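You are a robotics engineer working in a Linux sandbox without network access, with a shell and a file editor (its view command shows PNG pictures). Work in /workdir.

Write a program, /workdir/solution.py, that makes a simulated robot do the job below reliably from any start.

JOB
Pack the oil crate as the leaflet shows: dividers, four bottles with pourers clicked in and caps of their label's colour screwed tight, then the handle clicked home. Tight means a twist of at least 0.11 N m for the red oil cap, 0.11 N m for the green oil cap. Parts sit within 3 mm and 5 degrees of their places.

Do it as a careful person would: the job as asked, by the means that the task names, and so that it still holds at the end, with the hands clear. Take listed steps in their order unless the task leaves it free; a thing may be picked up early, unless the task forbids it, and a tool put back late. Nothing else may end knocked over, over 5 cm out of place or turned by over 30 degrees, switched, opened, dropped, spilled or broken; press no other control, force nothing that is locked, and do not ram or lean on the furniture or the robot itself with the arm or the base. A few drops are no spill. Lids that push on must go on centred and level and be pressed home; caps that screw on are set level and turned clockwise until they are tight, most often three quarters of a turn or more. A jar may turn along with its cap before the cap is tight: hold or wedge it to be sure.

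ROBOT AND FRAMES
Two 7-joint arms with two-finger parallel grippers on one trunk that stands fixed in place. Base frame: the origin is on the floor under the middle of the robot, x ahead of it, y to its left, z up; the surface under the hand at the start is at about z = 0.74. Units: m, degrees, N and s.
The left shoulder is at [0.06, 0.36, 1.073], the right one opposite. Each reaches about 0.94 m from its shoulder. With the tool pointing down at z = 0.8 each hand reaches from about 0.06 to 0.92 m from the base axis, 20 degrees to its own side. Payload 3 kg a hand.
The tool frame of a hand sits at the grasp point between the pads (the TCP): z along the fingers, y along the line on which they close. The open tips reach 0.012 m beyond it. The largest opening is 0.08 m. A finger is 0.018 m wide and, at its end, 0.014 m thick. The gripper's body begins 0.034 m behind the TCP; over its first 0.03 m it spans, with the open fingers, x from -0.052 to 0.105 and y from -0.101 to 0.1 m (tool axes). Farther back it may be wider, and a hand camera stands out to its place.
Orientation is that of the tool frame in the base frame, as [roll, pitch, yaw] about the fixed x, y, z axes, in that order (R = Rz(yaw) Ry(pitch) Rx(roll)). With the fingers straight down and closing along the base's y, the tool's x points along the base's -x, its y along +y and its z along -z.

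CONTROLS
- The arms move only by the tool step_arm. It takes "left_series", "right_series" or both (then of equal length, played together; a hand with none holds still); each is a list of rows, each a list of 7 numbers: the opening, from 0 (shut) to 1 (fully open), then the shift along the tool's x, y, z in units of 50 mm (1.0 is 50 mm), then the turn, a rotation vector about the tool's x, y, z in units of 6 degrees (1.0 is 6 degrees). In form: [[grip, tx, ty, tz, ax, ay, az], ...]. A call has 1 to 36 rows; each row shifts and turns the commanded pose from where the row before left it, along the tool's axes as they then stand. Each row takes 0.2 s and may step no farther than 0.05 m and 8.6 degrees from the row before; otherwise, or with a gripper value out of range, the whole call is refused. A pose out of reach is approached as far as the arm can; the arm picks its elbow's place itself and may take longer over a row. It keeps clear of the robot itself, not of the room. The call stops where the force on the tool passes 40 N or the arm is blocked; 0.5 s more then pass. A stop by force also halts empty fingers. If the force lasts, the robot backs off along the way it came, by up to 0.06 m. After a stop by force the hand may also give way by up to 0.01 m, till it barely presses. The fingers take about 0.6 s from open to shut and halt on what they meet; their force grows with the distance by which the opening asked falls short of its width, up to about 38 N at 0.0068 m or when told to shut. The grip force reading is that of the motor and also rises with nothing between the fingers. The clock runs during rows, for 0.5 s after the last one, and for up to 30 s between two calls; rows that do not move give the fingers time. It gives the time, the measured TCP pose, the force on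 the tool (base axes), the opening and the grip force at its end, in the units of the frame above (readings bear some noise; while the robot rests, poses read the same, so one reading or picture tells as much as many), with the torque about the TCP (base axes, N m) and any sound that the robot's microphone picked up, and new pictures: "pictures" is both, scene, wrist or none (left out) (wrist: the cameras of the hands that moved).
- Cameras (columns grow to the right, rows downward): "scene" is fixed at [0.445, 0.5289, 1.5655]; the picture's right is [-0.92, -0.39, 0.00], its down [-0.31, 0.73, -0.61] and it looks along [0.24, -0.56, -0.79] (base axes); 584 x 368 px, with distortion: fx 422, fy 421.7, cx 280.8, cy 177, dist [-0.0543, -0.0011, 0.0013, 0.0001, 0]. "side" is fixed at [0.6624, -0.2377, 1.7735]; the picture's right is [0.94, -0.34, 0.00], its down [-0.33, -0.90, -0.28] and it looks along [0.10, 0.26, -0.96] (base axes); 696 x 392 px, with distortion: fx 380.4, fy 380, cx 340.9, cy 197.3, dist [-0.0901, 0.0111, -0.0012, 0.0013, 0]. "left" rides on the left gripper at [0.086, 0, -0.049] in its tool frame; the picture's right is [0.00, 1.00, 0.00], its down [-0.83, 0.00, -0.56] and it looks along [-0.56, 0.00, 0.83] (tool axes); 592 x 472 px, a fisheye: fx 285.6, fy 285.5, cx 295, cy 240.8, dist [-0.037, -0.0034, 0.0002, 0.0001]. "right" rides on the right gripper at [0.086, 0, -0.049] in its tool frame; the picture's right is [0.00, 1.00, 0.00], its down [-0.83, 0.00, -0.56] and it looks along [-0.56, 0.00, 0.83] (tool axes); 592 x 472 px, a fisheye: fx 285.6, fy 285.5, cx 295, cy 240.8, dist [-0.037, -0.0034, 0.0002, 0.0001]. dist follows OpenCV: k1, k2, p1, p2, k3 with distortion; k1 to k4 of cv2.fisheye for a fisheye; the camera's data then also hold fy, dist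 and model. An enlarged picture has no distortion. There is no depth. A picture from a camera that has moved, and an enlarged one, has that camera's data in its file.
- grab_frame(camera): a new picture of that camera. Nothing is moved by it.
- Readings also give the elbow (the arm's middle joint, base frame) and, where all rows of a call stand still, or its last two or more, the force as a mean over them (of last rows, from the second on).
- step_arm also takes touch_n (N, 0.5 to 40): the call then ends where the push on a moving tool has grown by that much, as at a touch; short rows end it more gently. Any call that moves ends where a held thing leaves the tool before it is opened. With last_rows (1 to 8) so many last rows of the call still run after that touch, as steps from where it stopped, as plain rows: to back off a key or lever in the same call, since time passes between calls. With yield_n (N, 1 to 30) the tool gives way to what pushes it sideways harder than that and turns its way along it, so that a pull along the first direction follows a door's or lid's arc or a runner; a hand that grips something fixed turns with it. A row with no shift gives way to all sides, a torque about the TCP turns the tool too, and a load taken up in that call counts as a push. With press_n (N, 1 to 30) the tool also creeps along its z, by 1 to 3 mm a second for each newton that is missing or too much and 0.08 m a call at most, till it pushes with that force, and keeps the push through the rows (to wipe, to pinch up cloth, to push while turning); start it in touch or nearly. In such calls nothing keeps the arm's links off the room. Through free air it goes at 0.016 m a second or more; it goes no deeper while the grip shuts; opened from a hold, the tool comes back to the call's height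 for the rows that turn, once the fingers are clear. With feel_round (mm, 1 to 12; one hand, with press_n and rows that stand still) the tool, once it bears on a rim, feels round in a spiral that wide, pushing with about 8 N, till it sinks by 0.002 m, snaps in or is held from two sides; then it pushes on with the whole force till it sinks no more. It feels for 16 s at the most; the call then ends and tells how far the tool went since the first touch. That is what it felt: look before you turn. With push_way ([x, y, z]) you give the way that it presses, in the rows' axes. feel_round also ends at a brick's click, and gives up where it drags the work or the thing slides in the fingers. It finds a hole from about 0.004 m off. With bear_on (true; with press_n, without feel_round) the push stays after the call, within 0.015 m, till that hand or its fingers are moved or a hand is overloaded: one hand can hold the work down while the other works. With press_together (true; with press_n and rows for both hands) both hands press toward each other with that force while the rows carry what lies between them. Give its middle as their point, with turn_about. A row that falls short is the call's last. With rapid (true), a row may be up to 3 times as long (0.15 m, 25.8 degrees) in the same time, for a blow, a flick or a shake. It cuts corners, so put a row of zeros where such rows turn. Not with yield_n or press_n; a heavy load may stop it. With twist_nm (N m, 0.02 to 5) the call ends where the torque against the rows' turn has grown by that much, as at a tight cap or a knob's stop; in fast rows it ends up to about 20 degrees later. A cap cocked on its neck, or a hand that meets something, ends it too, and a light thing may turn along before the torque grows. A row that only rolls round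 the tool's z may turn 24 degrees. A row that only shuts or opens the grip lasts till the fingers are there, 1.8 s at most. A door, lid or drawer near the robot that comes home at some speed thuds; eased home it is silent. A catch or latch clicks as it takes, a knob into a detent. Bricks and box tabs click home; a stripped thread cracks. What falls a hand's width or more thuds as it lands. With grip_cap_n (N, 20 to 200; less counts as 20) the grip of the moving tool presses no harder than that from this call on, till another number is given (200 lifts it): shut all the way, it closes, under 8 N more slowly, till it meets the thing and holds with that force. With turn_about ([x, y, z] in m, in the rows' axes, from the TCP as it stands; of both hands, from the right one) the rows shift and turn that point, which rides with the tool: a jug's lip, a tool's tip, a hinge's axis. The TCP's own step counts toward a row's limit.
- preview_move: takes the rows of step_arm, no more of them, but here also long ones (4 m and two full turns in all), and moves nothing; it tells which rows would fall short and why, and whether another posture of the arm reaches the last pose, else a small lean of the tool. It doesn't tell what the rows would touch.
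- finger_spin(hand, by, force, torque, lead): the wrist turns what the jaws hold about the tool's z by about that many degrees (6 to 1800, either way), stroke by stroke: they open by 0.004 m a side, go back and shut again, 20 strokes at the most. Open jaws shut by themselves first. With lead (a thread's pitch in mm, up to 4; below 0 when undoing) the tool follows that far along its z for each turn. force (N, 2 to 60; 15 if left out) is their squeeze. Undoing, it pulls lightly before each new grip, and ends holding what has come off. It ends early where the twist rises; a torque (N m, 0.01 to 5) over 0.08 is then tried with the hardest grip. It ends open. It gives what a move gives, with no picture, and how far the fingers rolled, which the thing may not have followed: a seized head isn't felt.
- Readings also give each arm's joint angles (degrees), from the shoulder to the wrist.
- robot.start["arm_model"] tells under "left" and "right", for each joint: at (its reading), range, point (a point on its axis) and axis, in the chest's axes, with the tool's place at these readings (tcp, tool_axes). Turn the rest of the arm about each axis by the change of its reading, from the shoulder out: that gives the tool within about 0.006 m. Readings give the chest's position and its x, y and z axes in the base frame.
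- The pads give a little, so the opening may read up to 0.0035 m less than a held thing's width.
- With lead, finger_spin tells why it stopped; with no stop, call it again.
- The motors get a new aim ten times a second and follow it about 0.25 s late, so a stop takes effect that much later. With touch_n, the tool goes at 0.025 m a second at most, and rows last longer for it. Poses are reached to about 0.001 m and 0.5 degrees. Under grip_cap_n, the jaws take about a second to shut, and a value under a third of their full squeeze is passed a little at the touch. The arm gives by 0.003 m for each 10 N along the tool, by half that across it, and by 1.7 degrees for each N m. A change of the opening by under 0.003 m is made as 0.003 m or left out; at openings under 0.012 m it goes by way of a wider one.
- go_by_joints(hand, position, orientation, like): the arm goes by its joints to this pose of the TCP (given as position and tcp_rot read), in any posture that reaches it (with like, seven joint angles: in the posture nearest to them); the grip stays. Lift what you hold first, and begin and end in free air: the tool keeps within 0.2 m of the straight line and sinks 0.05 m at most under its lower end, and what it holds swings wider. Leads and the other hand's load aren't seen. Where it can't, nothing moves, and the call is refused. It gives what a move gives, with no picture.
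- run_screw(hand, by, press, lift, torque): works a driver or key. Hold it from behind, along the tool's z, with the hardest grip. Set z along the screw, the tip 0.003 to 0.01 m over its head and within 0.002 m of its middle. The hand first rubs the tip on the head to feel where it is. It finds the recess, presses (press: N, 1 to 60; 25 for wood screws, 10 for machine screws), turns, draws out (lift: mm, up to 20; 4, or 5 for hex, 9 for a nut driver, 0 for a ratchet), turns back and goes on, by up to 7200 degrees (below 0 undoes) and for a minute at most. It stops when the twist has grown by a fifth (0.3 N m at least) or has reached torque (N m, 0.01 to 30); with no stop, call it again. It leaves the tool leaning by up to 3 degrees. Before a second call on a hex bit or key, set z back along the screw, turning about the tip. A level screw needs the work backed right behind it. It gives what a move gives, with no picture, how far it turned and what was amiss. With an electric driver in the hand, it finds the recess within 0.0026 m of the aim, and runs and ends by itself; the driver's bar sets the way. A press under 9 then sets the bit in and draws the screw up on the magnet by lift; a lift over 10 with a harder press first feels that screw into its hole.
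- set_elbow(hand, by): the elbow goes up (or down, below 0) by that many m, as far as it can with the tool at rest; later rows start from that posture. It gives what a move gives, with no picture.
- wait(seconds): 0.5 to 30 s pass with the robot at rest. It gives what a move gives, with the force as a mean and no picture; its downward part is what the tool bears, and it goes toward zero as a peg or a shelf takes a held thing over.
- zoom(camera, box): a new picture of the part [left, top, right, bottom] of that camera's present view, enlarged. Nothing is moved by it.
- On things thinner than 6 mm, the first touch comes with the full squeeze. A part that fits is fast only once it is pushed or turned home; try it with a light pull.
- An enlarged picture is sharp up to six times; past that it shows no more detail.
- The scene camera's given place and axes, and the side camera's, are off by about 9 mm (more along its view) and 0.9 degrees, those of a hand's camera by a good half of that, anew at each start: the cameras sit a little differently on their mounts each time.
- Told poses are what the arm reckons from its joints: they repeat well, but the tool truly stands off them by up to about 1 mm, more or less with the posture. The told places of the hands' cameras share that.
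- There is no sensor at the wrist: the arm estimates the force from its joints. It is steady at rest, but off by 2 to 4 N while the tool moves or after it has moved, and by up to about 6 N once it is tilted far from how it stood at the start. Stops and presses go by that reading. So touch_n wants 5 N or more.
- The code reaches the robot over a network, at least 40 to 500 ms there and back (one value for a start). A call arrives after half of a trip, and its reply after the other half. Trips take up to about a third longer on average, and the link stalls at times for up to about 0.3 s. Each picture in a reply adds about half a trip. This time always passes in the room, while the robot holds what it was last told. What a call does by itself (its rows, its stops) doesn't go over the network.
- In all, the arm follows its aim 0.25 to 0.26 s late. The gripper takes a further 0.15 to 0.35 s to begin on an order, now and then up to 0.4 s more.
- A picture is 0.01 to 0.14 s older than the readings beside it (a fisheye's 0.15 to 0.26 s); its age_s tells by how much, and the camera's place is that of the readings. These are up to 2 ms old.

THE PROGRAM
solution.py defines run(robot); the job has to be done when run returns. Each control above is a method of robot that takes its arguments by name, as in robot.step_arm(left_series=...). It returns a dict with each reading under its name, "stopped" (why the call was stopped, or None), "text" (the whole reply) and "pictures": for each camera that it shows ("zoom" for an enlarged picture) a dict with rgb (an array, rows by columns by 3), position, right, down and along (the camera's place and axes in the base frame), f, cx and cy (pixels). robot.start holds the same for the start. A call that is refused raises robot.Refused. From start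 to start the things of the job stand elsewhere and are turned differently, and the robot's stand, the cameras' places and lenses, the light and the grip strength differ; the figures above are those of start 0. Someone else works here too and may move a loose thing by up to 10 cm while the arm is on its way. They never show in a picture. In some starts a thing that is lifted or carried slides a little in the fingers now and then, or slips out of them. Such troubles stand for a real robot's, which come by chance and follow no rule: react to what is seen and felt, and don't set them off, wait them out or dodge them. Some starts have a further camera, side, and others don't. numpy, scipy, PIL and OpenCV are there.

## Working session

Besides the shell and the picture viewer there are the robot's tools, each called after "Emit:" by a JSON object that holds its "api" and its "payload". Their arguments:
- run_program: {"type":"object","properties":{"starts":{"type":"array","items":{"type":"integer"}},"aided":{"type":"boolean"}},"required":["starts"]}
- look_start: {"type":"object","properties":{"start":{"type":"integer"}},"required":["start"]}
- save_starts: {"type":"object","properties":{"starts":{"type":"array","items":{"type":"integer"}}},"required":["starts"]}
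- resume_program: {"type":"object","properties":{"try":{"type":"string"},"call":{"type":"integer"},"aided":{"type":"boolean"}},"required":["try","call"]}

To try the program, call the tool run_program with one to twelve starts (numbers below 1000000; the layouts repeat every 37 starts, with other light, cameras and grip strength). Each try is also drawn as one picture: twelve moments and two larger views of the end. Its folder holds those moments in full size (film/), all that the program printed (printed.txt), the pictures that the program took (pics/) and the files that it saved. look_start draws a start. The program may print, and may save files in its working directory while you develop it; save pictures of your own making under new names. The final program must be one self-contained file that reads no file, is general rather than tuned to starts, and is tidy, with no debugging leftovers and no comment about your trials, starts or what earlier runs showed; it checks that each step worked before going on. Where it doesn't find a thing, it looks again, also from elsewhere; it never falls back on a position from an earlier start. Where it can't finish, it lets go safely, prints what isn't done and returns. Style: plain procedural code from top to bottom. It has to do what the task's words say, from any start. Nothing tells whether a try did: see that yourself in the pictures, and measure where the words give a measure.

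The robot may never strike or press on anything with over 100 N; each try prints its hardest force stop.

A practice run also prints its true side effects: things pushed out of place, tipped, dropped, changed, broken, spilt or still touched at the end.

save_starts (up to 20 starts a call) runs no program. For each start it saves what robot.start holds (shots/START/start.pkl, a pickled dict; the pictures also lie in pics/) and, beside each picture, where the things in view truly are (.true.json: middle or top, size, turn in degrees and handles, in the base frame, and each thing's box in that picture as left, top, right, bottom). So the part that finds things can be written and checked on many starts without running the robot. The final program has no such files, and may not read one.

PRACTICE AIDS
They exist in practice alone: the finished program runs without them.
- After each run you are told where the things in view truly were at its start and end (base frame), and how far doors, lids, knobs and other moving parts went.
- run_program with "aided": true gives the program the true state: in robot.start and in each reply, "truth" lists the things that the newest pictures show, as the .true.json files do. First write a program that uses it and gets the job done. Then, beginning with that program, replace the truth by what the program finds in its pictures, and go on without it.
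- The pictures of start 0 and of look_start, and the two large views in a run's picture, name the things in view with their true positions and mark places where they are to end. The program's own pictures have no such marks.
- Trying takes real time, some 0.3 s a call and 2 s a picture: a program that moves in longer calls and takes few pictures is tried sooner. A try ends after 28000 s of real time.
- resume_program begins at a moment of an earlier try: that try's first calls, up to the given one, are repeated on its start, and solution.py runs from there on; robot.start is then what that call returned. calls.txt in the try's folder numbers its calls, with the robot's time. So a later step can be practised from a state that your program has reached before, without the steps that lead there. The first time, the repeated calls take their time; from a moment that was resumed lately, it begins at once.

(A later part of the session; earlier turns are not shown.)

```bash
cd /workdir && cat src/a_geom.py src/b_view.py src/c_fit.py
```

```text
"""Packs the oil crate: dividers, bottles, pourers, caps, then the handle.

The hand cameras are calibrated on the fingers and the crate. Parts are found by
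colour in several views and measured by fitting their edges, before each grip and
again in the hand. Each step is checked by depth, force and sight. Units: m, degrees.
"""
from dataclasses import dataclass
from types import SimpleNamespace

import cv2
import numpy as np
from scipy.spatial import cKDTree
from scipy.spatial.transform import Rotation

HANDS = ("left", "right")
SHOULDER = {"left": np.array([0.06, 0.36, 1.073]), "right": np.array([0.06, -0.36, 1.073])}
TABLE = 0.74
TRAY = TABLE + 0.005
UP = np.array([0.0, 0.0, 1.0])

# All that the program knows while it runs; run() fills it.
world = SimpleNamespace()


@dataclass(eq=False)
class Thing:
    kind: str
    pose: np.ndarray
    holder: str = None          # the hand that holds it
    grip: np.ndarray = None     # its pose in the axes of that hand's tool
    seat: object = None         # where it is packed


# ---------------------------------------------------------------- poses

def vec(*values):
    return np.array(values, float)


def heading(yaw):
    return vec(np.cos(np.radians(yaw)), np.sin(np.radians(yaw)), 0)


def bearing(v):
    return np.degrees(np.arctan2(v[1], v[0]))


def wrap(angle, period=360):
    return (angle + period / 2) % period - period / 2


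def frame(place=(0, 0, 0), turn=(0, 0, 0)):
    """A 4 x 4 pose from a place and a rotation vector in degrees."""
    pose = np.eye(4)
    pose[:3, :3] = Rotation.from_rotvec(np.radians(turn)).as_matrix()
    pose[:3, 3] = place
    return pose


def upright(x, y, z, yaw=0.0):
    return frame((x, y, z), (0, 0, yaw))


def inverse(pose):
    return np.linalg.inv(pose)


def apply(pose, points):
    return np.asarray(points) @ pose[:3, :3].T + pose[:3, 3]


def shifted(pose, by):
    return frame(by) @ pose


def turn_of(pose):
    return np.degrees(Rotation.from_matrix(pose[:3, :3]).as_rotvec())


def tilt_of(pose):
    return np.degrees(np.arccos(np.clip(pose[2, 2], -1, 1)))


def yaw_of(pose):
    return bearing(pose[:3, 0])


def apart(a, b):
    """Level distance between the places of two poses."""
    return np.linalg.norm(a[:2, 3] - b[:2, 3])


def grid(*axes):
    return np.stack(np.meshgrid(*axes, indexing="ij"), -1).reshape(-1, len(axes))


def span(half, step):
    count = round(half / step)
    return np.arange(-count, count + 1) * step


# ---------------------------------------------------------------- shapes of the parts

def prism(outline, low, high, tint, pose=np.eye(4), smooth=False):
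    """A convex solid: an outline in mm, counter-clockwise, drawn out along z."""
    outline, low, high = np.array(outline) / 1000, low / 1000, high / 1000
    count = len(outline)
    sides = np.roll(outline, -1, axis=0) - outline
    normals = np.c_[sides[:, 1], -sides[:, 0], np.zeros(count)]
    normals = np.vstack([normals / np.linalg.norm(normals, axis=1)[:, None], -UP, UP]) @ pose[:3, :3].T
    foot = apply(pose, np.c_[outline, np.full(count, low)])
    top = apply(pose, np.c_[outline, np.full(count, high)])
    edges = []
    for i in range(count):
        j = (i + 1) % count
        edges += [(foot[i], foot[j], normals[i], normals[-2], False),
                  (top[i], top[j], normals[i], normals[-1], False),
                  (foot[j], top[j], normals[i], normals[j], smooth)]
    offsets = (normals * np.vstack([foot, foot[:1], top[:1]])).sum(1)
    return SimpleNamespace(normals=normals, offsets=offsets, edges=edges, tint=tint, corners=np.vstack([foot, top]))


def block(xs, ys, zs, tint=None, pose=np.eye(4)):
    (x0, x1), (y0, y1) = sorted(xs), sorted(ys)
    return prism([(x0, y0), (x1, y0), (x1, y1), (x0, y1)], *sorted(zs), tint, pose)


def drum(radius, low, high, tint, pose=np.eye(4)):
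    return prism([radius * heading(a)[:2] for a in np.arange(0, 360, 15)], low, high, tint, pose, True)


def rounded(half, radius, low, high, tint):
    outline = [(half - radius) * 2 ** 0.5 * heading(45 + k)[:2] + radius * heading(k + a)[:2]
               for k in (0, 90, 180, 270) for a in (0, 30, 60, 90)]
    return prism(outline, low, high, tint, smooth=True)


def depth_in(solid, points):
    return (solid.offsets - points @ solid.normals.T).min(-1)


def shape(solids, step):
    """Samples the edges of some solids, and fills them with points; solids without a tint show no edge."""
    rows, tints = [], []
    for solid in solids:
        for a, b, first, second, smooth in solid.edges if solid.tint else ():
            length = np.linalg.norm(b - a)
            count = max(1, round(length / step), min(3, int(length / 0.0016)) * (len(solid.edges) == 12))
            points = a + ((np.arange(count) + 0.5) / count)[:, None] * (b - a)
            for other in solids:
                if other is not solid and other.tint:
                    points = points[depth_in(other, points) < -1e-5]
            rows += [np.r_[point, (b - a) / length, first, second, smooth] for point in points]
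            tints += [solid.tint] * len(points)
    rows = np.array(rows)
    corners = np.vstack([solid.corners for solid in solids])
    low, high = corners.min(0), corners.max(0)
    cloud = grid(*[np.linspace(a + 1e-4, b - 1e-4, int((b - a) / 0.009) + 2) for a, b in zip(low, high)])
    cloud = cloud[np.any([depth_in(solid, cloud) > 0 for solid in solids], axis=0)]
    return SimpleNamespace(solids=solids, points=rows[:, :3], tangents=rows[:, 3:6], faces=(rows[:, 6:9], rows[:, 9:12]),
                           smooth=rows[:, 12] > 0, tints=np.array(tints), low=low, high=high, middle=(low + high) / 2,
                           hull=block(*1000 * np.array([low, high]).T), cloud=np.vstack([cloud, corners]))


def crate_shape():
    """The sockets lie on its x axis."""
    solids = [block((-52, 52), (-52, 52), (0, 8))]
    for k in range(4):
        side = upright(0, 0, 0, 90 * k)
        solids += [block((51.2, 60), (3.1, 60), (0, 66), "pine", side), block((51.2, 60), (-51.2, -3.1), (0, 66), "pine", side),
                   block((54.9, 60), (-3.1, 3.1), (0, 66), "pine", side)]
        if k % 2 == 0:
            solids += [block((67, 70.5), (-14.3, 14.3), (31, 60), "brass", side), block((60, 67), (10.3, 14.3), (31, 60), "brass", side),
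                       block((60, 67), (-14.3, -10.3), (31, 60), "brass", side)]
    return shape(solids, 0.005)


def divider_shape():
    """The slot opens toward its z axis."""
    return shape([block((3, 54), (-2.5, 2.5), (0, 56), "pine"), block((-54, -3), (-2.5, 2.5), (0, 56), "pine"),
                  block((-3, 3), (-2.5, 2.5), (0, 28), "pine")], 0.004)


def bottle_shape(colour):
    """The white labels face along its y axis."""
    labels = [block((-17, 17), (side * 22, side * 23.3), (40.5, 70.5), "any") for side in (1, -1)]
    return shape([rounded(22.5, 8, 0, 98, None), drum(15, 98, 112, None), drum(13, 112, 128, "glass"),
                  rounded(23, 8, 28, 80, colour)] + labels, 0.004)


def handle_shape():
    bar = frame((0, 0, 0.15), (0, 90, 0))
    return shape([block((60.5, 66), (-9, 9), (0, 160), "walnut"), block((-66, -60.5), (-9, 9), (0, 160), "walnut"),
                  drum(6.5, -60.5, 60.5, "walnut", bar)], 0.005)


SHAPES = {
    "crate": crate_shape(),
    "divider": divider_shape(),
    "red bottle": bottle_shape("red"),
    "green bottle": bottle_shape("green"),
    "pourer": shape([drum(7.7, 0, 9, "white"), drum(11, 9, 11.5, "white"), drum(6, 11.5, 23, "white"), drum(2.7, 23.02, 23.04, "any")], 0.003),
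    "red cap": shape([drum(16, 0, 30, "red")], 0.004),
    "green cap": shape([drum(16, 0, 30, "green")], 0.004),
    "handle": handle_shape(),
}


# ---------------------------------------------------------------- pictures

NOMINAL_MOUNT = frame((0.086, 0, -0.049), (0, -34.2, 0)) @ frame(turn=(0, 0, 90))

# Straight edges of one finger in the tool's axes, from its pad's face, in mm.
FINGER_EDGES = np.array([
    [9.16, 9.4, 6.41, 9.29, 9.35, -2.83], [5.43, 8.07, -6.46, -4.68, 8.04, -6.53], [-8.2, 6.41, -6.3, -8.2, 1.87, -6.2],
    [8.55, 11.28, 9.56, 8.55, 2.15, 9.56], [9.19, 14.31, 6.6, 9.3, 14.3, -1.83], [9.84, 16.43, -8.41, 10.83, 22.9, -19.71],
    [11.02, 25.12, -25.31, 11.1, 25.09, -31.1], [-8.18, 9.37, -9.53, -9.32, 14.47, -17.98]]) / 1000
PALM_EDGE = np.array([[14.8, -60, -35.1, 14.8, 60, -35.1]]) / 1000


def make_view(hand, picture, place, width):
    """A picture as logarithmic brightness and two hues, with the pose of the tool that took it."""
    axes = np.column_stack([picture["right"], picture["down"], picture["along"]])
    tool = frame(place)
    tool[:3, :3] = Rotation.from_matrix(axes @ NOMINAL_MOUNT[:3, :3].T).as_matrix()
    mix = np.array([[0.33, 1, 0], [0.45, -1, 1], [0.22, 0, -1]], np.float32)
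    image = cv2.GaussianBlur(np.log(picture["rgb"].astype(np.float32) + 20) @ mix, (0, 0), 0.8)
    return SimpleNamespace(hand=hand, image=image, tool=tool, width=width, maps={}, rgb=picture["rgb"],
                           focal=vec(picture["f"], picture.get("fy", picture["f"])), middle=vec(picture["cx"], picture["cy"]),
                           lens=picture["dist"] if picture.get("model") == "fisheye" else None)


def camera_of(view):
    return view.tool @ world.mount[view.hand]


def pixels(view, points):
    """Where points given in the camera's axes show in its picture."""
    if view.lens is None:
        scale = 1 / np.maximum(points[..., 2], 1e-4)
    else:
        radius = np.hypot(points[..., 0], points[..., 1]) + 1e-9
        angle = np.arctan2(radius, points[..., 2])
        scale = angle * np.polyval([*view.lens[3::-1], 1], angle * angle) / radius
    return view.middle + view.focal * points[..., :2] * scale[..., None]


def project(view, points):
    return pixels(view, apply(inverse(camera_of(view)), points))


def in_picture(view, spots):
    rows, columns = view.image.shape[:2]
    inside = (spots.min(-1) > 5) & (spots[..., 0] < columns - 6) & (spots[..., 1] < rows - 6)
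    return inside if view.lens is None else inside & (np.linalg.norm(spots - view.middle, axis=-1) < 282)


def sample(image, spots):
    flat = spots.reshape(-1, 2).astype(np.float32)
    padded = np.vstack([flat, np.zeros((-len(flat) % 512, 2), np.float32)]).reshape(-1, 512, 2)
    values = cv2.remap(image, padded, None, cv2.INTER_LINEAR, borderMode=cv2.BORDER_REPLICATE)
    return values.reshape(-1, *image.shape[2:])[:len(flat)].reshape(spots.shape[:-1] + image.shape[2:])


def hidden(eye, points, solids):
    """Which points lie behind one of the solids, seen from the eye."""
    rays = points - eye
    reach = 1 - 0.0006 / np.linalg.norm(rays, axis=1)
    behind = np.zeros(len(points), bool)
    for solid in solids:
        room, speed = solid.offsets - 5e-5 - solid.normals @ eye, rays @ solid.normals.T
        steps = room / np.where(abs(speed) < 1e-12, 1e-12, speed)
        enter = np.where(speed <= -1e-12, steps, 0).max(1)
        behind |= enter < np.minimum(np.where(speed > -1e-12, steps, 1).min(1), reach)
    return behind


def hand_solids(width):
    half = 500 * width
    solids = [block((-34, 22), (-105, 105), (-130, -33))]
    for side in (1, -1):
        solids += [block((-10, 10), (side * half, side * (half + 16)), (-8, 11)),
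                   block((-12, 12), (side * (half + 7), side * (half + 27)), (-34, -8))]
    return solids


def behind_hand(view, points):
    return hidden(world.mount[view.hand][:3, 3], apply(inverse(view.tool), points), hand_solids(view.width))


def ramp(values, zero, one):
    return np.clip((values - zero) / (one - zero), 0, 1)


def tint_map(view, tint):
    """How much each pixel looks like a material, judged against the wood of the table."""
    if tint not in view.maps:
        light, red, yellow = np.moveaxis(view.image - world.wood[view.hand], 2, 0)
        pale = ramp(red, -0.05, -0.1) * ramp(red, -0.3, -0.22) * ramp(yellow, -0.07, -0.13)
        if tint == "red":
            likeness = ramp(red, 0.2, 0.4) * ramp(yellow - 0.3 * red, -0.14, -0.24)
        elif tint == "green":
            likeness = ramp(red, -0.2, -0.36)
        elif tint == "white":
            likeness = pale * ramp(light, -0.5, -0.2)
        elif tint == "pine":
            likeness = ramp(red, 0.035, 0.075) * ramp(red, 0.38, 0.3) * ramp(yellow, -0.04, 0.02) * ramp(yellow, 0.34, 0.26)
        elif tint == "walnut":
            likeness = ramp(red + 0.4 * yellow, 0.03, 0.08) * ramp(red, 0.42, 0.32) * ramp(light, 0.0, -0.2) * ramp(yellow, 0.34, 0.26)
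        elif tint == "brass":
            likeness = ramp(yellow - red, 0.05, 0.16) * ramp(red, -0.2, -0.12)
        elif tint == "glass":
            likeness = ramp(red, -0.02, -0.06) * ramp(red, -0.26, -0.18) * ramp(yellow, -0.1, -0.04) * ramp(light, -0.9, -0.6)
        elif tint == "table":
            likeness = ramp(abs(red), 0.1, 0.06) * ramp(abs(yellow - 0.01), 0.12, 0.07) * ramp(light, -0.6, -0.4)
        elif tint == "tray":
            likeness = ramp(light, -0.2, -0.35) * ramp(yellow, -0.08, -0.14)
        elif tint == "bright":
            likeness = light + 2 * yellow
        else:
            likeness = np.ones_like(light)
        view.maps[tint] = likeness.astype(np.float32)
    return view.maps[tint]


# ---------------------------------------------------------------- fitting edges

def pose_in(thing, view):
    """Where a thing was when the picture was taken: a held one rides with its tool."""
    return view.tool @ thing.grip if thing.holder == view.hand else thing.pose


def in_sight(view, points, apart_from):
    """Which points are in the picture and behind neither the hand nor a known thing."""
    eye = camera_of(view)[:3, 3]
    seen = in_picture(view, project(view, points)) & ~behind_hand(view, points)
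    for other in world.things:
        if other is not apart_from and seen.any():
            back = inverse(pose_in(other, view))
            own_eye, own_points = apply(back, eye), apply(back, points)
            near = seen & hidden(own_eye, own_points, [SHAPES[other.kind].hull])
            if near.any():
                seen[near] = ~hidden(own_eye, own_points[near], SHAPES[other.kind].solids)
    return seen


def outline(view, thing, pose, limit=400):
    """Samples of the edges that the thing would show at this pose, in its own axes."""
    model = SHAPES[thing.kind]
    eye = apply(inverse(pose), camera_of(view)[:3, 3])
    first, second = [((eye - model.points) * face).sum(1) > 0 for face in model.faces]
    keep = np.flatnonzero(np.where(model.smooth, first != second, first | second))
    keep = keep[~hidden(eye, model.points[keep], model.solids)]
    keep = keep[in_sight(view, apply(pose, model.points[keep]), thing)]
    keep = keep[np.unique(np.linspace(0, len(keep) - 1, min(limit, len(keep))).astype(int))]
    return SimpleNamespace(view=view, points=model.points[keep], tangents=model.tangents[keep], tints=model.tints[keep],
                           inward=-(model.faces[0] + model.faces[1])[keep], crease=(first & second)[keep])


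def trace(edges, pose):
    """Pixel places of edge samples at a pose in the camera's axes, and their normals toward the inside."""
    spots = pixels(edges.view, apply(pose, edges.points))
    along = pixels(edges.view, apply(pose, edges.points + 1e-4 * edges.tangents)) - spots
    inward = pixels(edges.view, apply(pose, edges.points + 1e-4 * edges.inward)) - spots
    normals = along[:, ::-1] * [1, -1] / (np.linalg.norm(along, axis=1)[:, None] + 1e-12)
    return spots, normals * np.where((normals * inward).sum(1) < 0, -1, 1)[:, None]


def tint_at(edges, spots):
    likeness = np.zeros(spots.shape[:-1], np.float32)
    for tint in set(edges.tints):
        likeness[edges.tints == tint] = sample(tint_map(edges.view, tint), spots[edges.tints == tint])
    return likeness


def contrast(edges, spots, normals, gap):
    """The step across each sample, and how well the colours on its two sides suit the thing."""
    image = edges.view.image
    step = np.linalg.norm(sample(image, spots + gap * normals) - sample(image, spots - gap * normals), axis=-1)
    inner, outer = [tint_at(edges, spots + side * max(gap, 2.5) * normals) for side in (1, -1)]
    either = edges.crease[:, None] | (edges.tints == "any")[:, None]
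    return step, 0.15 + 0.85 * np.where(either, np.maximum(inner, outer), inner * (1 - 0.4 * outer))


def slopes(all_edges, poses, values, free):
    """How the samples' pixels move with each of the free values."""
    moved = []
    for nudged in [values] + [values + 1e-5 * np.eye(len(values))[k] for k in free]:
        moved.append(np.vstack([pixels(edges.view, apply(pose, edges.points)) for edges, pose in zip(all_edges, poses(nudged))]))
    rates = (np.stack(moved[1:], -1) - moved[0][..., None]) / 1e-5
    return np.split(rates, np.cumsum([len(edges.points) for edges in all_edges])[:-1])


def search(all_edges, poses, values, ranges):
    """Tries a grid of values within the ranges and returns those under which the edges show best."""
    free = np.flatnonzero(ranges)
    count = {1: 20, 2: 12, 3: 7, 4: 4}[len(free)]
    tries = grid(*[span(ranges[k], ranges[k] / count) for k in free])
    score = np.zeros(len(tries))
    for edges, pose, rates in zip(all_edges, poses(values), slopes(all_edges, poses, values, free)):
        spots, normals = trace(edges, pose)
        gap = np.clip(0.8 * np.median(np.linalg.norm(np.einsum("nik,ni->nk", rates, normals) * ranges[free] / count, axis=1)), 1.3, 8)
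        step, suits = contrast(edges, spots[:, None] + np.einsum("nik,tk->nti", rates, tries), normals[:, None], gap)
        score += (step / (step + 0.15) * suits).sum(0)
    best = values.copy()
    best[free] += tries[np.argmax(score * (1 - 0.03 * ((tries / ranges[free]) ** 2).sum(1)))]
    return best


def nearest_edge(edges, pose, window):
    """Offset in pixels to the likeliest edge across each sample, and a weight for it."""
    spots, normals = trace(edges, pose)
    offsets = span(2 * window + 1, 0.5)
    line = spots[:, None] + normals[:, None] * offsets[:, None]
    sideways = normals[:, None, ::-1] * [1, -1]
    step, suits = np.mean([contrast(edges, line + k * sideways, normals[:, None], 1.0) for k in (-1.2, 0, 1.2)], axis=0)
    peak = (step >= np.roll(step, -1, 1)) & (step > np.roll(step, 1, 1))
    peak[:, [0, -1]] = False
    best = np.clip((peak * suits * step / (step + 0.15) * np.exp(-0.5 * (offsets / window) ** 2)).argmax(1), 1, len(offsets) - 2)
    rows = np.arange(len(best))
    before, top, after = step[rows, best - 1], step[rows, best], step[rows, best + 1]
    offset = offsets[best] + peak[rows, best] * 0.25 * (before - after) / np.minimum(before - 2 * top + after, -1e-6)
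    return offset, peak[rows, best] * suits[rows, best] * ramp(top, 0.025, 0.1), normals


def settle(all_edges, poses, values, spreads, windows):
    """Robust least squares on the edges; returns the values and the share of the samples that agree."""
    free = np.flatnonzero(spreads)
    values, start = values.copy(), values[free]
    for window in windows:
        found = [nearest_edge(edges, pose, window) for edges, pose in zip(all_edges, poses(values))]
        offset, weight, normals = [np.concatenate(part) for part in zip(*found)]
        rates = np.einsum("nik,ni->nk", np.vstack(slopes(all_edges, poses, values, free)), normals)
        stiffness, change = 1 / spreads[free] ** 2, np.zeros(len(free))
        for scale in (1, 0.6, 0.4):
            weighted = rates.T * weight / (1 + ((offset - rates @ change) / (window * scale)) ** 2) ** 2
            change = np.linalg.solve(weighted @ rates + np.diag(stiffness), weighted @ offset + stiffness * (start - values[free]))
        values[free] += change
    return values, np.mean(weight * ramp(abs(offset - rates @ change), 2.0, 1.0))


def fit_pose(thing, views, ranges, spreads, pivot=None):
    """Fits a thing to its edges. Ranges and spreads are shifts and turns in the pivot's axes.

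    Returns the pose (of a held thing: in the tool's axes), how well it fits, and how many samples told.
    """
    pose = thing.grip if thing.holder else thing.pose
    pivot = frame(apply(pose, SHAPES[thing.kind].middle)) if pivot is None else pivot
    bases = [view.tool if thing.holder else np.eye(4) for view in views]
    ranges, spreads = np.array(ranges, float), np.array(spreads, float)
    quality = count = 0
    for scale in (1, 0.25, 0):
        if scale and not ranges.any():
            continue
        seen = [(outline(view, thing, base @ pose, 400 if scale == 0 else 40 + 120 // len(views)), inverse(camera_of(view)) @ base)
                for view, base in zip(views, bases)]
        seen = [(edges, lens) for edges, lens in seen if len(edges.points) > 5]
        if not seen:
            return pose, 0, 0

        def moved(values):
            return pivot @ frame(values[:3], values[3:]) @ inverse(pivot) @ pose

        def poses(values):
            changed = moved(values)
            return [lens @ changed for _, lens in seen]

        all_edges = [edges for edges, _ in seen]
        if scale:
            values = search(all_edges, poses, np.zeros(6), ranges * scale)
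        else:
            values, quality = settle(all_edges, poses, np.zeros(6), spreads, (3, 2, 1.5))
            count = sum(len(edges.points) for edges in all_edges)
        pose = moved(values)
    return pose, quality, count


def finger_edges(view, with_palm):
    half = vec(0, view.width / 2, 0, 0, view.width / 2, 0)
    lines = [(FINGER_EDGES + half) * [1, side, 1, 1, side, 1] for side in (1, -1)] + [PALM_EDGE] * (2 * with_palm)
    starts, ends = np.vstack(lines)[:, :3], np.vstack(lines)[:, 3:]
    points = np.vstack([starts + part * (ends - starts) for part in np.linspace(0, 1, 6)])
    tangents = np.tile((ends - starts) / np.linalg.norm(ends - starts, axis=1)[:, None], (6, 1))
    seen = in_picture(view, pixels(view, apply(inverse(world.mount[view.hand]), points)))
    return SimpleNamespace(view=view, points=points[seen], tangents=tangents[seen], inward=tangents[seen],
                           tints=np.full(seen.sum(), "any"), crease=np.ones(seen.sum(), bool))


def remounted(hand, values):
    """The camera's mount after a shift, and a turn about the grasp point."""
    return frame(values[:3], values[3:6]) @ world.mount[hand]


def calibrate_on_fingers(hand, views):
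    for ranges in (vec(0.018, 0.014, 0.024, 0, 0, 0), vec(0.004, 0.004, 0.004, 0, 0, 0), None):
        all_edges = [finger_edges(view, True) for view in views]

        def poses(values):
            return [inverse(remounted(hand, values))] * len(views)

        if ranges is None:
            values, quality = settle(all_edges, poses, np.zeros(6), vec(0.01, 0.01, 0.01, 0.6, 0.6, 0.6), (3, 2, 1.5, 1.2, 1.2))
        else:
            values = search(all_edges, poses, np.zeros(6), ranges)
        world.mount[hand] = remounted(hand, values)
    return quality


def calibrate_on_crate(hand, views):
    """Trims the mount so that the fingers still fit and all views agree on one place of the crate."""
    crate = world.crate
    on_fingers = [finger_edges(view, False) for view in views]
    on_crate = [edges for edges in (outline(view, crate, crate.pose) for view in views) if len(edges.points) > 30]

    def poses(values):
        back = inverse(remounted(hand, values))
        pose = crate.pose @ frame(values[6:9], (0, 0, values[9]))
        return [back] * len(on_fingers) + [back @ inverse(edges.view.tool) @ pose for edges in on_crate]

    spreads = vec(0.001, 0.001, 0.001, 0.4, 0.4, 0.4, 0.002, 0.002, 0.001, 1)
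    values, _ = settle(on_fingers + on_crate, poses, np.zeros(10), spreads, (2.5, 2, 1.5, 1.2, 1.2))
    world.mount[hand] = remounted(hand, values)
    return values


def measure_wood(hand, views):
    """The colour that this hand's camera gives the table."""
    points = grid(np.arange(0.58, 0.9, 0.01), np.arange(-0.5, 0.45, 0.01), [TABLE])
    colours = np.vstack([sample(view.image, project(view, points))[in_sight(view, points, None)] for view in views])
    light, red, yellow = colours.T
    world.wood[hand] = np.median(colours[(light > np.percentile(light, 40)) & (yellow > 0.12) & (yellow < 0.5) & (abs(red - 0.15) < 0.17)], axis=0)
```

```bash
cd /workdir && cat src/d_find.py src/e_table.py src/f_arm.py
```

```text
# ---------------------------------------------------------------- finding things

CELL = 0.002
AREA = ((0.38, 1.08), (-0.78, 0.62))

# For each kind, the ways it can rest: its turn, the period of its yaw, and (height, tint) of telling cuts through it.
RESTS = {
    "crate": [((0, 0, 0), 180, [(0.057, "pine"), (0.05, "brass")])],
    "red bottle": [((0, 0, 0), 180, [(0.124, "glass"), (0.045, "red")])],
    "green bottle": [((0, 0, 0), 180, [(0.124, "glass"), (0.045, "green")])],
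    "handle": [((0, 0, 0), 180, [(0.15, "walnut"), (0.11, "walnut"), (0.06, "walnut")]),
               ((90, 0, 0), 360, [(0.009, "walnut")])],
    "divider": [((0, 0, 0), 180, [(0.052, "pine"), (0.035, "pine")]), ((180, 0, 0), 180, [(0.052, "pine"), (0.035, "pine")]),
                ((90, 0, 0), 360, [(0.003, "pine")])],
    "red cap": [((0, 0, 0), 0, [(0.026, "red")]), ((0, 90, 0), 360, [(0.016, "red")])],
    "green cap": [((0, 0, 0), 0, [(0.026, "green")]), ((0, 90, 0), 360, [(0.016, "green")])],
    "pourer": [((0, 0, 0), 0, [(0.0105, "white")]), ((0, 112, 0), 360, [(0.0105, "white")]), ((0, 70, 0), 360, [(0.0105, "white")])],
}
COUNTS = {"crate": 1, "red bottle": 2, "green bottle": 2, "handle": 1, "divider": 2, "red cap": 2, "green cap": 2, "pourer": 4}
GOOD_FIT = {"crate": 0.4, "red bottle": 0.35, "green bottle": 0.35, "handle": 0.4, "divider": 0.5, "red cap": 0.6, "green cap": 0.6, "pourer": 0.55}


def family(thing):
    return thing.kind.split()[-1]


def middle_of(thing):
    return apply(thing.pose, SHAPES[thing.kind].middle)


def cloud_of(thing):
    return apply(thing.pose, SHAPES[thing.kind].cloud)


def resting(kind, turn):
    """The pose of a kind that rests on z = 0 with this turn, its middle over the origin."""
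    pose = frame(turn=turn)
    middle = apply(pose, SHAPES[kind].middle)
    return shifted(pose, (-middle[0], -middle[1], -apply(pose, SHAPES[kind].cloud)[:, 2].min()))


def cells_of(area):
    xs, ys = [np.arange(low, high, CELL) for low, high in area]
    return grid(xs, ys, [0.0]).reshape(len(xs), len(ys), 3)


def layer(views, cells, tint, height):
    """The mean likeness to a tint over the views in a level cut through the room, and the weight of those views."""
    total, weights = np.zeros(cells.shape[:2], np.float32), np.zeros(cells.shape[:2], np.float32)
    coarse = cells[::4, ::4] + height * UP

    def spread_out(values):
        to_fine = np.array([[0.25, 0, 0], [0, 0.25, 0]])
        return cv2.warpAffine(values.astype(np.float32), to_fine, total.shape[::-1], flags=cv2.INTER_LINEAR | cv2.WARP_INVERSE_MAP,
                              borderMode=cv2.BORDER_REPLICATE)

    for view in views:
        rays = apply(inverse(view.tool), coarse) - world.mount[view.hand][:3, 3]
        spots = project(view, coarse)
        clear = in_picture(view, spots) & (rays[..., 2] > -0.85 * rays[..., 0])
        weight = spread_out(clear / (1 + (np.linalg.norm(rays, axis=-1) / 0.4) ** 4))
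        total += weight * cv2.remap(tint_map(view, tint), spread_out(spots), None, cv2.INTER_LINEAR)
        weights += weight
    return total / (weights + 0.1), weights


def stencil(kind, pose, height, tint):
    """A kernel that favours the tint in a cut through the thing, and disfavours it round about."""
    model = SHAPES[kind]
    reach = span(np.linalg.norm(model.high - model.low) / 2 + 0.016, CELL)
    points = apply(inverse(pose), grid(reach, reach, [height]))
    inside, solid = np.zeros(len(points), bool), np.zeros(len(points), bool)
    for part in model.solids:
        within = depth_in(part, points) > 0
        solid |= within
        inside |= within & (part.tint == tint)
    inside, solid = [mask.reshape(len(reach), -1).astype(np.uint8) for mask in (inside, solid)]
    if kind == "crate":
        solid = cv2.morphologyEx(solid, cv2.MORPH_CLOSE, np.ones((55, 55), np.uint8), borderValue=0)
    distance = cv2.distanceTransform(1 - solid, cv2.DIST_L2, 3) * CELL
    around = (distance > 0.005) & (distance < 0.014)
    return (inside / inside.sum() - 0.8 * around / around.sum()).astype(np.float32)


def guesses(kind, views, area, limit):
    """Likely poses of a kind, grouped by place, best first."""
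    cells = cells_of(area)
    maps = []
    for turn, period, cuts in RESTS[kind]:
        rest = resting(kind, turn)
        layers = [(layer(views, cells, tint, TABLE + 0.003 + height)[0], stencil(kind, rest, height, tint)) for height, tint in cuts]
        yaws = np.arange(0, period, 6 if kind in ("crate", "divider", "handle") else 30) if period else [0]
        best, best_yaw = np.full(cells.shape[:2], -1.0), np.zeros(cells.shape[:2])
        for yaw in yaws:
            score = 0
            for likeness, kernel in layers:
                spin = cv2.getRotationMatrix2D(((len(kernel) - 1) / 2,) * 2, float(yaw), 1)
                score = score + np.log(np.maximum(cv2.filter2D(likeness, -1, cv2.warpAffine(kernel, spin, kernel.shape)), 0) + 0.05)
            score = np.exp(score / len(layers)) - 0.05
            best_yaw[score > best] = yaw
            best = np.maximum(best, score)
        maps.append((rest, best, best_yaw))
    overall = np.max([best for _, best, _ in maps], axis=0)
    for _ in range(limit):
        top = np.unravel_index(overall.argmax(), overall.shape)
        if overall[top] < 0.08:
            return
        near = np.linalg.norm(cells - cells[top], axis=2) < (0.03 if kind in ("crate", "handle", "divider") else 0.016)
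        poses = []
        for rest, best, best_yaw in maps:
            peak = np.unravel_index((best * near).argmax(), near.shape)
            if best[peak] > 0.6 * overall[top]:
                poses.append(upright(*cells[peak][:2], TABLE + 0.003, best_yaw[peak]) @ rest)
        overall[near] = 0
        yield poses


def is_round(thing):
    return family(thing) in ("cap", "pourer")


def nearest_views(thing, views, count):
    points = cloud_of(thing)[::7]
    merit = [in_sight(view, points, thing).mean() * view.focal[0] / np.linalg.norm(camera_of(view)[:3, 3] - middle_of(thing))
             for view in views]
    return [views[k] for k in np.argsort(merit)[::-1][:count] if merit[k] > 0.3 * max(merit)]


def fit_resting(thing, views, shift, turn, rise=0.002):
    """Fits a thing that rests on a level surface; returns its pose and the quality of the fit."""
    turn = 0 if is_round(thing) and tilt_of(thing.pose) % 170 < 10 else turn
    pose, quality, count = fit_pose(thing, views, (shift, shift, 0, 0, 0, turn), (0.005, 0.005, rise, 0, 0, turn))
    return pose, quality * min(1, count / 30)


def overlaps(thing, other):
    return (depth_in(SHAPES[other.kind].hull, apply(inverse(other.pose), cloud_of(thing))) > 0.001).mean() > 0.25


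def judge(kind, poses, views):
    """Fits each guess at one place, and returns the best as a thing with the quality of its fit."""
    if "bottle" in kind:
        poses = [poses[0] @ upright(0, 0, 0, yaw) for yaw in (0, 45, 90, 135)]
    elif kind != "crate":
        poses = poses + [frame(apply(pose, SHAPES[kind].middle), (0, 0, 180)) @ shifted(pose, -apply(pose, SHAPES[kind].middle))
                         for pose in poses if 10 < tilt_of(pose) < 170]
    best, best_quality = None, -1
    for pose in poses:
        thing = Thing(kind, pose)
        if any(overlaps(thing, other) for other in world.things):
            continue
        turn = 8 if kind in ("crate", "divider", "handle") else 25
        thing.pose, quality = fit_resting(thing, nearest_views(thing, views, 4), 0.008, turn)
        if quality > best_quality:
            best, best_quality = thing, quality + 0.04 * (tilt_of(pose) < 10 and is_round(thing))
    return best, best_quality


def find_missing(views, kinds):
    """Looks in the views for the things of these kinds that aren't known, and adds those found."""
    for kind in kinds:
        wanted = COUNTS[kind] - sum(thing.kind == kind for thing in world.things)
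        if wanted <= 0:
            continue
        for poses in guesses(kind, views, AREA, 2 * wanted + 5):
            thing, quality = judge(kind, poses, views)
            if quality > GOOD_FIT[kind]:
                world.things.append(thing)
                wanted -= 1
            if wanted == 0:
                break


# ---------------------------------------------------------------- the table and its trays

TRAY_HALF = vec(0.15, 0.125)

# Half sizes and heights of the stands in which some parts come.
STANDS = {"divider": ((0.04, 0.012), 0.017), "handle": ((0.076, 0.018), 0.03)}


def find_trays(views, cells):
    dark = layer(views, cells, "tray", TABLE + 0.008)[0]
    reach = span(0.23, CELL)
    points = grid(reach, reach, [0.0])
    yaws, scores = np.arange(-15, 16, 1.5), []
    for yaw in yaws:
        outside = (abs(apply(upright(0, 0, 0, -yaw), points)[:, :2]) - TRAY_HALF).max(1).reshape(len(reach), -1)
        kernel = (-np.sign(outside) * (abs(outside) < 0.02)).astype(np.float32)
        scores.append(cv2.filter2D(dark, -1, kernel / kernel.clip(0).sum(), borderType=cv2.BORDER_CONSTANT))
    scores, trays = np.array(scores), []
    for _ in range(2):
        turn, *place = np.unravel_index(scores.argmax(), scores.shape)
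        if scores.max() < 0.3:
            break
        trays.append(upright(*cells[tuple(place)][:2], TABLE, yaws[turn]))
        scores[:, np.linalg.norm(cells - cells[tuple(place)], axis=2) < 0.24] = 0
    return trays


def off_tray(points):
    """Level distance from the nearest tray's outline; below zero on a tray."""
    return np.min([(abs(apply(inverse(tray), points)[..., :2]) - TRAY_HALF).max(-1) for tray in world.trays], axis=0)


def level_at(place):
    return TRAY if off_tray(place) < 0 else TABLE


def room_at(points):
    """How far the level surface goes on around each point."""
    return sample(world.room, (points[..., 1::-1] - (AREA[1][0], AREA[0][0])) / CELL)


def map_table(views):
    """Maps where there is level room, and what stands in the hands' way besides the parts."""
    cells = cells_of(AREA)
    outside = off_tray(cells)
    xs, ys = cells[..., 0], cells[..., 1]
    across = (ys[0] > ys[outside < 0].min() - 0.14) & (ys[0] < ys[outside < 0].max() + 0.14)
    wood = layer(views, cells, "table", TABLE)[0]
    profile = np.median((wood + layer(views, cells, "bright", TABLE)[0])[:, across], axis=1)
    front = xs[2:-2, 0][np.argmax((profile[4:] - profile[:-4]) * (abs(xs[2:-2, 0] - xs[outside < 0].min() + 0.08) < 0.075))]

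    parts = np.vstack([cloud_of(thing) for thing in world.things])
    near_part = cKDTree(parts[:, :2]).query(cells[..., :2], distance_upper_bound=0.03)[0] < 0.03
    strange = ((wood < 0.3) & (outside > 0.006) & ~near_part & (xs > front)).astype(np.uint8)
    strange = cv2.blur(strange.astype(np.float32), (21, 21)) > 0.5
    heights = np.minimum(0.01 + 1.2 * CELL * np.cumsum(strange, axis=0), 0.22) * strange
    heights[(outside > -0.012) & (outside < 0.002)] = 0.012
    for pose, half, height in world.stands:
        heights[(abs(apply(inverse(pose), cells)[..., :2]) < half).all(-1)] = height

    level = (heights == 0) & (xs > front) & (xs < xs[outside < 0].max()) & across
    world.room = cv2.distanceTransform(np.pad(level, 1).astype(np.uint8), cv2.DIST_L2, 5)[1:-1, 1:-1] * CELL
    world.fixtures = (cells + (TABLE + heights)[..., None] * UP)[::4, ::4][heights[::4, ::4] > 0]


# ---------------------------------------------------------------- moving the arms

HOME = {"left": (0.45, 0.45, 1.08), "right": (0.45, -0.45, 1.08)}
SIDE = {"left": 1, "right": -1}
FINGERS_DOWN = frame(turn=(0, 180, 0))
FULL_OPENING = 0.08


class Trouble(Exception):
    """A step went wrong; a fresh look at the table may show how to go on."""


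def tool_of(hand):
    pose = frame(world.reading[hand + "_position"])
    pose[:3, :3] = Rotation.from_euler("xyz", world.reading[hand + "_tcp_rot"], degrees=True).as_matrix()
    return pose


def width_of(hand):
    return world.reading[hand + "_gripper_width"]


def held_by(hand):
    return next((thing for thing in world.things if thing.holder == hand), None)


def call(control, **arguments):
    """Uses one of the robot's controls, keeps its readings, and notices when a held thing is gone."""
    reply = getattr(world.robot, control)(**arguments)
    world.reading.update(reply)
    for hand in HANDS:
        thing = held_by(hand)
        if thing:
            thing.pose = tool_of(hand) @ thing.grip
            if width_of(hand) < 0.5 * world.held_width[hand]:
                thing.holder = None
                raise Trouble(f"the {thing.kind} slipped out of the {hand} hand")
    return reply


def tool_pose(place, yaw, lean=(0, 0, 0)):
    """At yaw 0 the fingers close along y with the camera toward the robot; lean is a level rotation vector."""
    return frame(place, lean) @ upright(0, 0, 0, yaw) @ FINGERS_DOWN


def middle_yaw(hand, place):
    """The yaw at which the wrist's last joint is in the middle of its range."""
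    return bearing(place - SHOULDER[hand]) - 45 * SIDE[hand]


def angles_of(hand, pose):
    axis = np.cross(-UP, pose[:3, 2])
    lean = axis / (np.linalg.norm(axis) + 1e-12) * (180 - tilt_of(pose))
    middle = middle_yaw(hand, pose[:3, 3])
    return middle + wrap(yaw_of(frame(turn=-lean) @ pose @ FINGERS_DOWN) - middle), lean


def spare_reach(hand, pose):
    """How much farther from the shoulder the wrist could be."""
    along = pose[:3, 2]
    flange = pose[:3, 3] - 0.207 * along - SHOULDER[hand]
    return 0.719 - np.hypot(flange @ along, np.linalg.norm(np.cross(flange, along)) - 0.088)


def steps_between(hand, start, goal, stride):
    (yaw, lean), (last_yaw, last_lean) = angles_of(hand, start), angles_of(hand, goal)
    way = goal[:3, 3] - start[:3, 3]
    count = int(max(np.linalg.norm(way) / stride, (abs(last_yaw - yaw) + np.linalg.norm(last_lean - lean)) / 8)) + 1
    return [tool_pose(start[:3, 3] + part * way, yaw + part * (last_yaw - yaw), lean + part * (last_lean - lean))
            for part in np.arange(1, count + 1) / count]


def still(hand, count):
    return [[world.opening[hand] / FULL_OPENING, 0, 0, 0, 0, 0, 0]] * count


def rows_through(hand, goals, stride=0.04):
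    """Rows that lead through the poses, with a pause at each corner."""
    rows, last = [], tool_of(hand)
    for goal in goals:
        rows += still(hand, 1 if rows else 0)
        for pose in steps_between(hand, last, goal, stride):
            step = inverse(last) @ pose
            rows.append([float(value) for value in (world.opening[hand] / FULL_OPENING, *step[:3, 3] / 0.05, *turn_of(step) / 6)])
            last = pose
    return rows


def play(series, pictures="none", **options):
    """Plays rows for one hand or both; returns the last reply."""
    count = max(map(len, series.values()))
    series = {hand: rows + still(hand, count - len(rows)) for hand, rows in series.items()}
    for first in range(0, count, 36):
        part = {hand + "_series": rows[first:first + 36] for hand, rows in series.items()}
        reply = call("step_arm", **part, **options, pictures=pictures if first + 36 >= count else "none")
        if reply["stopped"] and not options:
            raise Trouble(f"the arm was stopped: {reply['stopped']}")
        if reply["stopped"]:
            break
    return reply


def move(hand, *goals, stride=0.04):
    play({hand: rows_through(hand, goals, stride)})
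    for _ in range(2):
        miss = inverse(tool_of(hand)) @ goals[-1]
        if np.linalg.norm(miss[:3, 3]) < 0.002 and np.linalg.norm(turn_of(miss)) < 1:
            return
        play({hand: rows_through(hand, goals[-1:])})
    if np.linalg.norm(tool_of(hand)[:3, 3] - goals[-1][:3, 3]) > 0.006:
        raise Trouble(f"the {hand} arm doesn't reach its aim")


def trim(hand, goal):
    """Moves to a pose close by, as exactly as the arm allows."""
    for _ in range(3):
        miss = inverse(tool_of(hand)) @ goal
        if np.linalg.norm(miss[:3, 3]) < 0.00035 and np.linalg.norm(turn_of(miss)) < 0.2:
            return
        play({hand: rows_through(hand, [goal], 0.02)})


def feel(hand, by, force):
    """Moves slowly till something is touched; tells whether it was."""
    return bool(play({hand: rows_through(hand, [shifted(tool_of(hand), by)], 0.005)}, touch_n=force)["stopped"])


def lift(hand, height):
    play({hand: rows_through(hand, [shifted(tool_of(hand), height * UP)], 0.02)})


def set_opening(hand, opening):
    world.opening[hand] = min(opening, FULL_OPENING)
    play({hand: still(hand, 1)})


def view_from(hand, picture):
    return make_view(hand, picture, world.reading[hand + "_position"], width_of(hand))


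def look(hand, *goals):
    """Moves through the poses, if any, and takes a picture at rest."""
    return view_from(hand, play({hand: rows_through(hand, goals) + still(hand, 2)}, "wrist")["pictures"][hand])


def enlarge(view, points):
    """A new, enlarged picture of these points from where the view was taken."""
    spots, size = project(view, points), vec(*view.image.shape[1::-1])
    half = np.clip(np.ptp(spots, axis=0).max() / 2 + 12, 45, 200)
    middle = np.clip((spots.min(0) + spots.max(0)) / 2, half, size - half)
    box = [int(value) for value in (*(middle - half), *(middle + half))]
    return view_from(view.hand, call("zoom", camera=view.hand, box=box)["pictures"]["zoom"])
```

```bash
cd /workdir && cat src/g_plan.py src/h_look.py
```

```text
# ---------------------------------------------------------------- choosing grips and ways

# For each family: how wide it is between the pads, and how much wider the fingers open around it.
GRIP_WIDTH = {"crate": 0.0088, "divider": 0.005, "bottle": 0.026, "pourer": 0.012, "cap": 0.032, "handle": 0.013}
GRIP_PLAY = 0.016
RELEASE_PLAY = 0.008


def hand_boxes(opening):
    """Low and high corners of the boxes that make up the half of a hand on its +y side."""
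    half = opening / 2
    return np.array([[(-0.0095, half, -0.008), (0.0095, half + 0.0145, 0.012)],
                     [(-0.012, half + 0.004, -0.034), (0.012, half + 0.026, -0.008)],
                     [(-0.026, 0, -0.105), (0.026, 0.103, -0.034)],
                     [(-0.053, 0, -0.09), (0.106, 0.017, -0.034)],
                     [(-0.05, 0, -0.2), (0.05, 0.105, -0.105)]])


def hand_points(opening, step):
    half = np.vstack([grid(*[np.linspace(a, b, int((b - a) / step) + 2) for a, b in box.T]) for box in hand_boxes(opening)])
    return np.vstack([half, half * (1, -1, 1)])


def obstacles(*ignored):
    """Points of all that stands around, and the thing to which each belongs."""
    things = [thing for thing in world.things if not thing.holder and thing not in ignored]
    clouds = [world.fixtures] + [cloud_of(thing) for thing in things]
    return np.vstack(clouds), np.repeat(np.array([None] + things), [len(cloud) for cloud in clouds])


def can_park(thing):
    return thing is not None and not thing.seat and family(thing) in ("bottle", "pourer", "cap") and tilt_of(thing.pose) < 10


def rate(hand, tool, opening, around):
    """The cost of a tool pose, and the loose things that would have to make way for it."""
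    place = tool[:3, 3]
    yaw, lean = angles_of(hand, tool)
    spare, off_middle = spare_reach(hand, tool), abs(yaw - middle_yaw(hand, place))
    if spare < 0.004 or off_middle > 150 or SIDE[hand] * place[1] < -0.25:
        return np.inf, set()
    if apply(tool, hand_points(opening, 1))[:, 2].min() < level_at(place) + 0.0005:
        return np.inf, set()
    points, owners = around
    local = apply(inverse(tool), points)
    local[:, 1] = abs(local[:, 1])
    near = (abs(local[:, :2]).max(1) < 0.13) & (local[:, 2] < 0.03)
    boxes, local = hand_boxes(opening)[:, :, None], local[near]
    gaps = np.linalg.norm(np.maximum(boxes[:, 0] - local, local - boxes[:, 1]).clip(0), axis=2).min(0)
    blockers = set(filter(can_park, set(owners[near][gaps < 0.004])))
    gap = gaps[[owner not in blockers for owner in owners[near]] if blockers else ...].min(initial=1)
    if gap < 0.001:
        return np.inf, set()
    cost = ramp(gap, 0.016, 0.004) + 6 * ramp(gap, 0.004, 0.001) + 1.5 * ramp(spare, 0.03, 0.004) + 0.4 * (off_middle / 150) ** 2
    return cost + 0.15 * np.linalg.norm(lean) + 3 * len(blockers), blockers


def holds(thing):
    """Ways to hold a thing: the tool's pose in its axes, and a lean of the tool that the thing will follow."""
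    straight = np.eye(4)
    if family(thing) == "crate":
        return [(upright(0, 0, 0, side) @ tool_pose((0.0556, along, 0.058), yaw), straight)
                for side in range(0, 360, 90) for along in (-0.027, 0.027) for yaw in (90, -90)]
    if family(thing) == "divider":
        top = frame((0, 0, 0.047)) if tilt_of(thing.pose) < 90 else frame((0, 0, 0.009), (180, 0, 0))
        return [(top @ tool_pose((along, 0, 0), yaw), frame(turn=(roll, 0, 0)))
                for along in (0, -0.02, 0.02, -0.035, 0.035) for yaw in (0, 180) for roll in span(21, 3)]
    if family(thing) == "handle":
        return [(tool_pose((0, 0, 0.15), yaw, (roll, 0, 0)), straight) for yaw in (0, 180) for roll in span(24, 3)]
    height = {"bottle": 0.121, "pourer": 0.025, "cap": 0.027}[family(thing)]
    return [(tool_pose((0, 0, height), yaw) @ frame(turn=(0, pitch, 0)), straight)
            for yaw in range(0, 360, 15) for pitch in (0, -7, 7, -14, 14)]


def pick_options(hand, thing):
    """The ways in which this hand can take the thing, cheapest first."""
    around, opening = obstacles(thing), GRIP_WIDTH[family(thing)] + GRIP_PLAY
    options = []
    for hold, lean in holds(thing):
        pick = thing.pose @ hold @ lean
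        cost, blockers = rate(hand, pick, opening, around)
        if cost < np.inf:
            options.append(SimpleNamespace(hand=hand, thing=thing, hold=hold, lean=lean, pick=pick, cost=cost, blockers=blockers))
    options.sort(key=lambda option: option.cost)
    return [option for option in options if option.cost < options[0].cost + 4][:4 if is_round(thing) else 30]


def plan_move(options, targets, ignored=()):
    """The cheapest pick together with a way to put the thing at one of the target poses, or None."""
    best = None
    for option in options:
        hand, thing = option.hand, option.thing
        around, opening = obstacles(thing, *ignored), GRIP_WIDTH[family(thing)] + RELEASE_PLAY
        for target in targets:
            if best and option.cost >= best.cost:
                break
            put = target @ option.hold
            cost, blockers = rate(hand, put, opening, around)
            cost += option.cost + abs(angles_of(hand, put)[0] - angles_of(hand, option.pick)[0]) / 900
            if cost < (best.cost if best else np.inf):
                best = SimpleNamespace(**{**vars(option), "cost": cost, "blockers": option.blockers | blockers}, target=target, put=put)
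    return best


def turned_alike(pose, step):
    return [pose @ upright(0, 0, 0, yaw) for yaw in range(0, 360, step)]


def within_reach(hand, tool):
    toward = heading(bearing(SHOULDER[hand] - tool[:3, 3]))
    while spare_reach(hand, tool) < 0.004:
        tool = shifted(tool, 0.003 * toward)
    return tool


def route(hand, goal):
    """Poses that lead to the goal: up, across above all that stands between, and down."""
    start, held = tool_of(hand), held_by(hand)
    origin = vec(AREA[0][0] - 0.3, AREA[1][0] - 0.3)
    heights = np.full((260, 400), TRAY, np.float32)

    def cells(points):
        return tuple(np.clip(((points[:, :2] - origin) / 0.005).astype(int), 0, np.array(heights.shape) - 1).T)

    points = obstacles()[0]
    np.maximum.at(heights, cells(points), points[:, 2])
    heights = cv2.dilate(heights, cv2.getStructuringElement(cv2.MORPH_ELLIPSE, (9, 9)))
    body = hand_points(max(width_of(hand), world.opening[hand]), 0.015)
    if held:
        body = np.vstack([body, apply(held.grip, SHAPES[held.kind].cloud)])
    top = max(start[2, 3], goal[2, 3])
    for pose in [start] + steps_between(hand, start, goal, 0.015):
        points = apply(pose, body)
        top = max(top, pose[2, 3] + (heights[cells(points)] + 0.015 - points[:, 2]).max())
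    return [within_reach(hand, shifted(pose, (top - pose[2, 3]) * UP)) for pose in (start, goal) if top > pose[2, 3] + 0.001] + [goal]


# ---------------------------------------------------------------- keeping track of things

# Poses of the right hand for looking over the table (x, y, yaw, lean); the left hand mirrors them.
SURVEY = [(0.66, -0.34, -75, (0, 0, 0)), (0.60, -0.32, 0, (0, 15, 0)), (0.80, -0.32, 0, (0, -12, 0)),
          (0.70, -0.28, 80, (15, 0, 0)), (0.76, -0.32, 170, (0, 0, 0))]

# How far a held thing is searched for, and how far it is likely to be, from where it was: shifts and turns in the tool's axes.
GRIP_RANGES = {"divider": (0.005, 0, 0.006, 0, 10, 0), "bottle": (0, 0, 0.005, 3, 8, 6), "pourer": (0.003, 0, 0.004, 0, 12, 0),
               "cap": (0.003, 0, 0.005, 0, 10, 0), "handle": (0.006, 0, 0, 8, 5, 0)}
GRIP_SPREADS = {"divider": (0.002, 0.0002, 0.002, 0.3, 3, 0.3), "bottle": (0.001, 0.0003, 0.002, 1, 2, 3),
                "pourer": (0.001, 0.0003, 0.001, 1, 3, 0), "cap": (0.001, 0.0003, 0.002, 1, 3, 0),
                "handle": (0.002, 0.0003, 0.001, 4, 2, 0.5)}


def survey(attempt):
    """Pictures of the table from both hands; each further attempt takes them from other places."""
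    aside = 0.06 * heading(137 * attempt) * (attempt > 0)
    views = []
    for x, y, yaw, lean in SURVEY:
        goals = {"right": tool_pose(vec(x, y, 1.03) + aside, yaw, lean),
                 "left": tool_pose(vec(x, -0.14 - y, 1.03) + aside, -yaw, vec(*lean) * (-1, 1, 1))}
        series = {hand: rows_through(hand, [within_reach(hand, goals[hand])], 0.045) + still(hand, 2) for hand in HANDS}
        pictures = play(series, "wrist")["pictures"]
        views += [view_from(hand, pictures[hand]) for hand in HANDS]
    return views


def parent_of(seat):
    return seat.below.part if seat.below else world.crate


def relocate(thing, pose):
    """Notes a thing's new pose, and that of all that is packed in it."""
    change = pose @ inverse(thing.pose)
    for other in world.things:
        if other.seat and parent_of(other.seat) is thing:
            relocate(other, change @ other.pose)
    thing.pose = pose


def put_on_level(thing):
    """Sets the height of a loose thing by the surface on which it rests."""
    gap = level_at(middle_of(thing)) - cloud_of(thing)[:, 2].min()
    if abs(gap) < 0.008:
        relocate(thing, shifted(thing.pose, gap * UP))


def locate(thing, views, shift, turn, rise):
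    """Measures a resting thing anew close to where it was; tells whether it is there."""
    pose, quality = fit_resting(thing, views, shift, turn, rise)
    if quality > GOOD_FIT[thing.kind]:
        relocate(thing, pose)
    return quality > GOOD_FIT[thing.kind]


def measure_grip(thing, views):
    """Measures how a thing sits in the fingers; tells whether it was seen."""
    for widening in (1, 3):
        grip, quality, count = fit_pose(thing, views, widening * np.array(GRIP_RANGES[family(thing)]), GRIP_SPREADS[family(thing)], np.eye(4))
        if quality > 0.4 and count > 15:
            thing.grip, thing.pose = grip, tool_of(thing.holder) @ grip
            return True
    return False


def calibrate(views):
    """Finds out how the hand cameras sit and see, and finds the crate on the way."""
    own = {hand: [view for view in views if view.hand == hand] for hand in HANDS}
    for hand in HANDS:
        calibrate_on_fingers(hand, own[hand])
        measure_wood(hand, own[hand])
    find_missing(views, ["crate"])
    if world.things:
        world.crate = world.things[0]
        for hand in HANDS:
            calibrate_on_crate(hand, own[hand])


def take_stock(views):
    """Brings the list of things up to date; returns the kinds that are still missing."""
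    world.trays = find_trays(views, cells_of(AREA)) or world.trays
    for thing in list(world.things):
        if not thing.seat and not locate(thing, nearest_views(thing, views, 4), 0.008, 8, 0.002):
            world.things.remove(thing)
    find_missing(views, COUNTS)
    for thing in world.things:
        if not thing.seat:
            put_on_level(thing)
    return [kind for kind, count in COUNTS.items() if sum(thing.kind == kind for thing in world.things) < count]


def look_over_table():
    for hand in HANDS:
        world.opening[hand] = FULL_OPENING
        lift(hand, max(0, 1.03 - tool_of(hand)[2, 3]))
    for attempt in range(4):
        views = survey(attempt)
        if not world.crate:
            calibrate(views)
        missing = take_stock(views)
        if not missing:
            break
    else:
        raise Trouble("can't find: " + ", ".join(missing))
    if not world.stands:
        world.stands = [(thing.pose.copy(), *STANDS[thing.kind]) for thing in world.things if thing.kind in STANDS]
    map_table(views)
    world.busy = set(HANDS)
```

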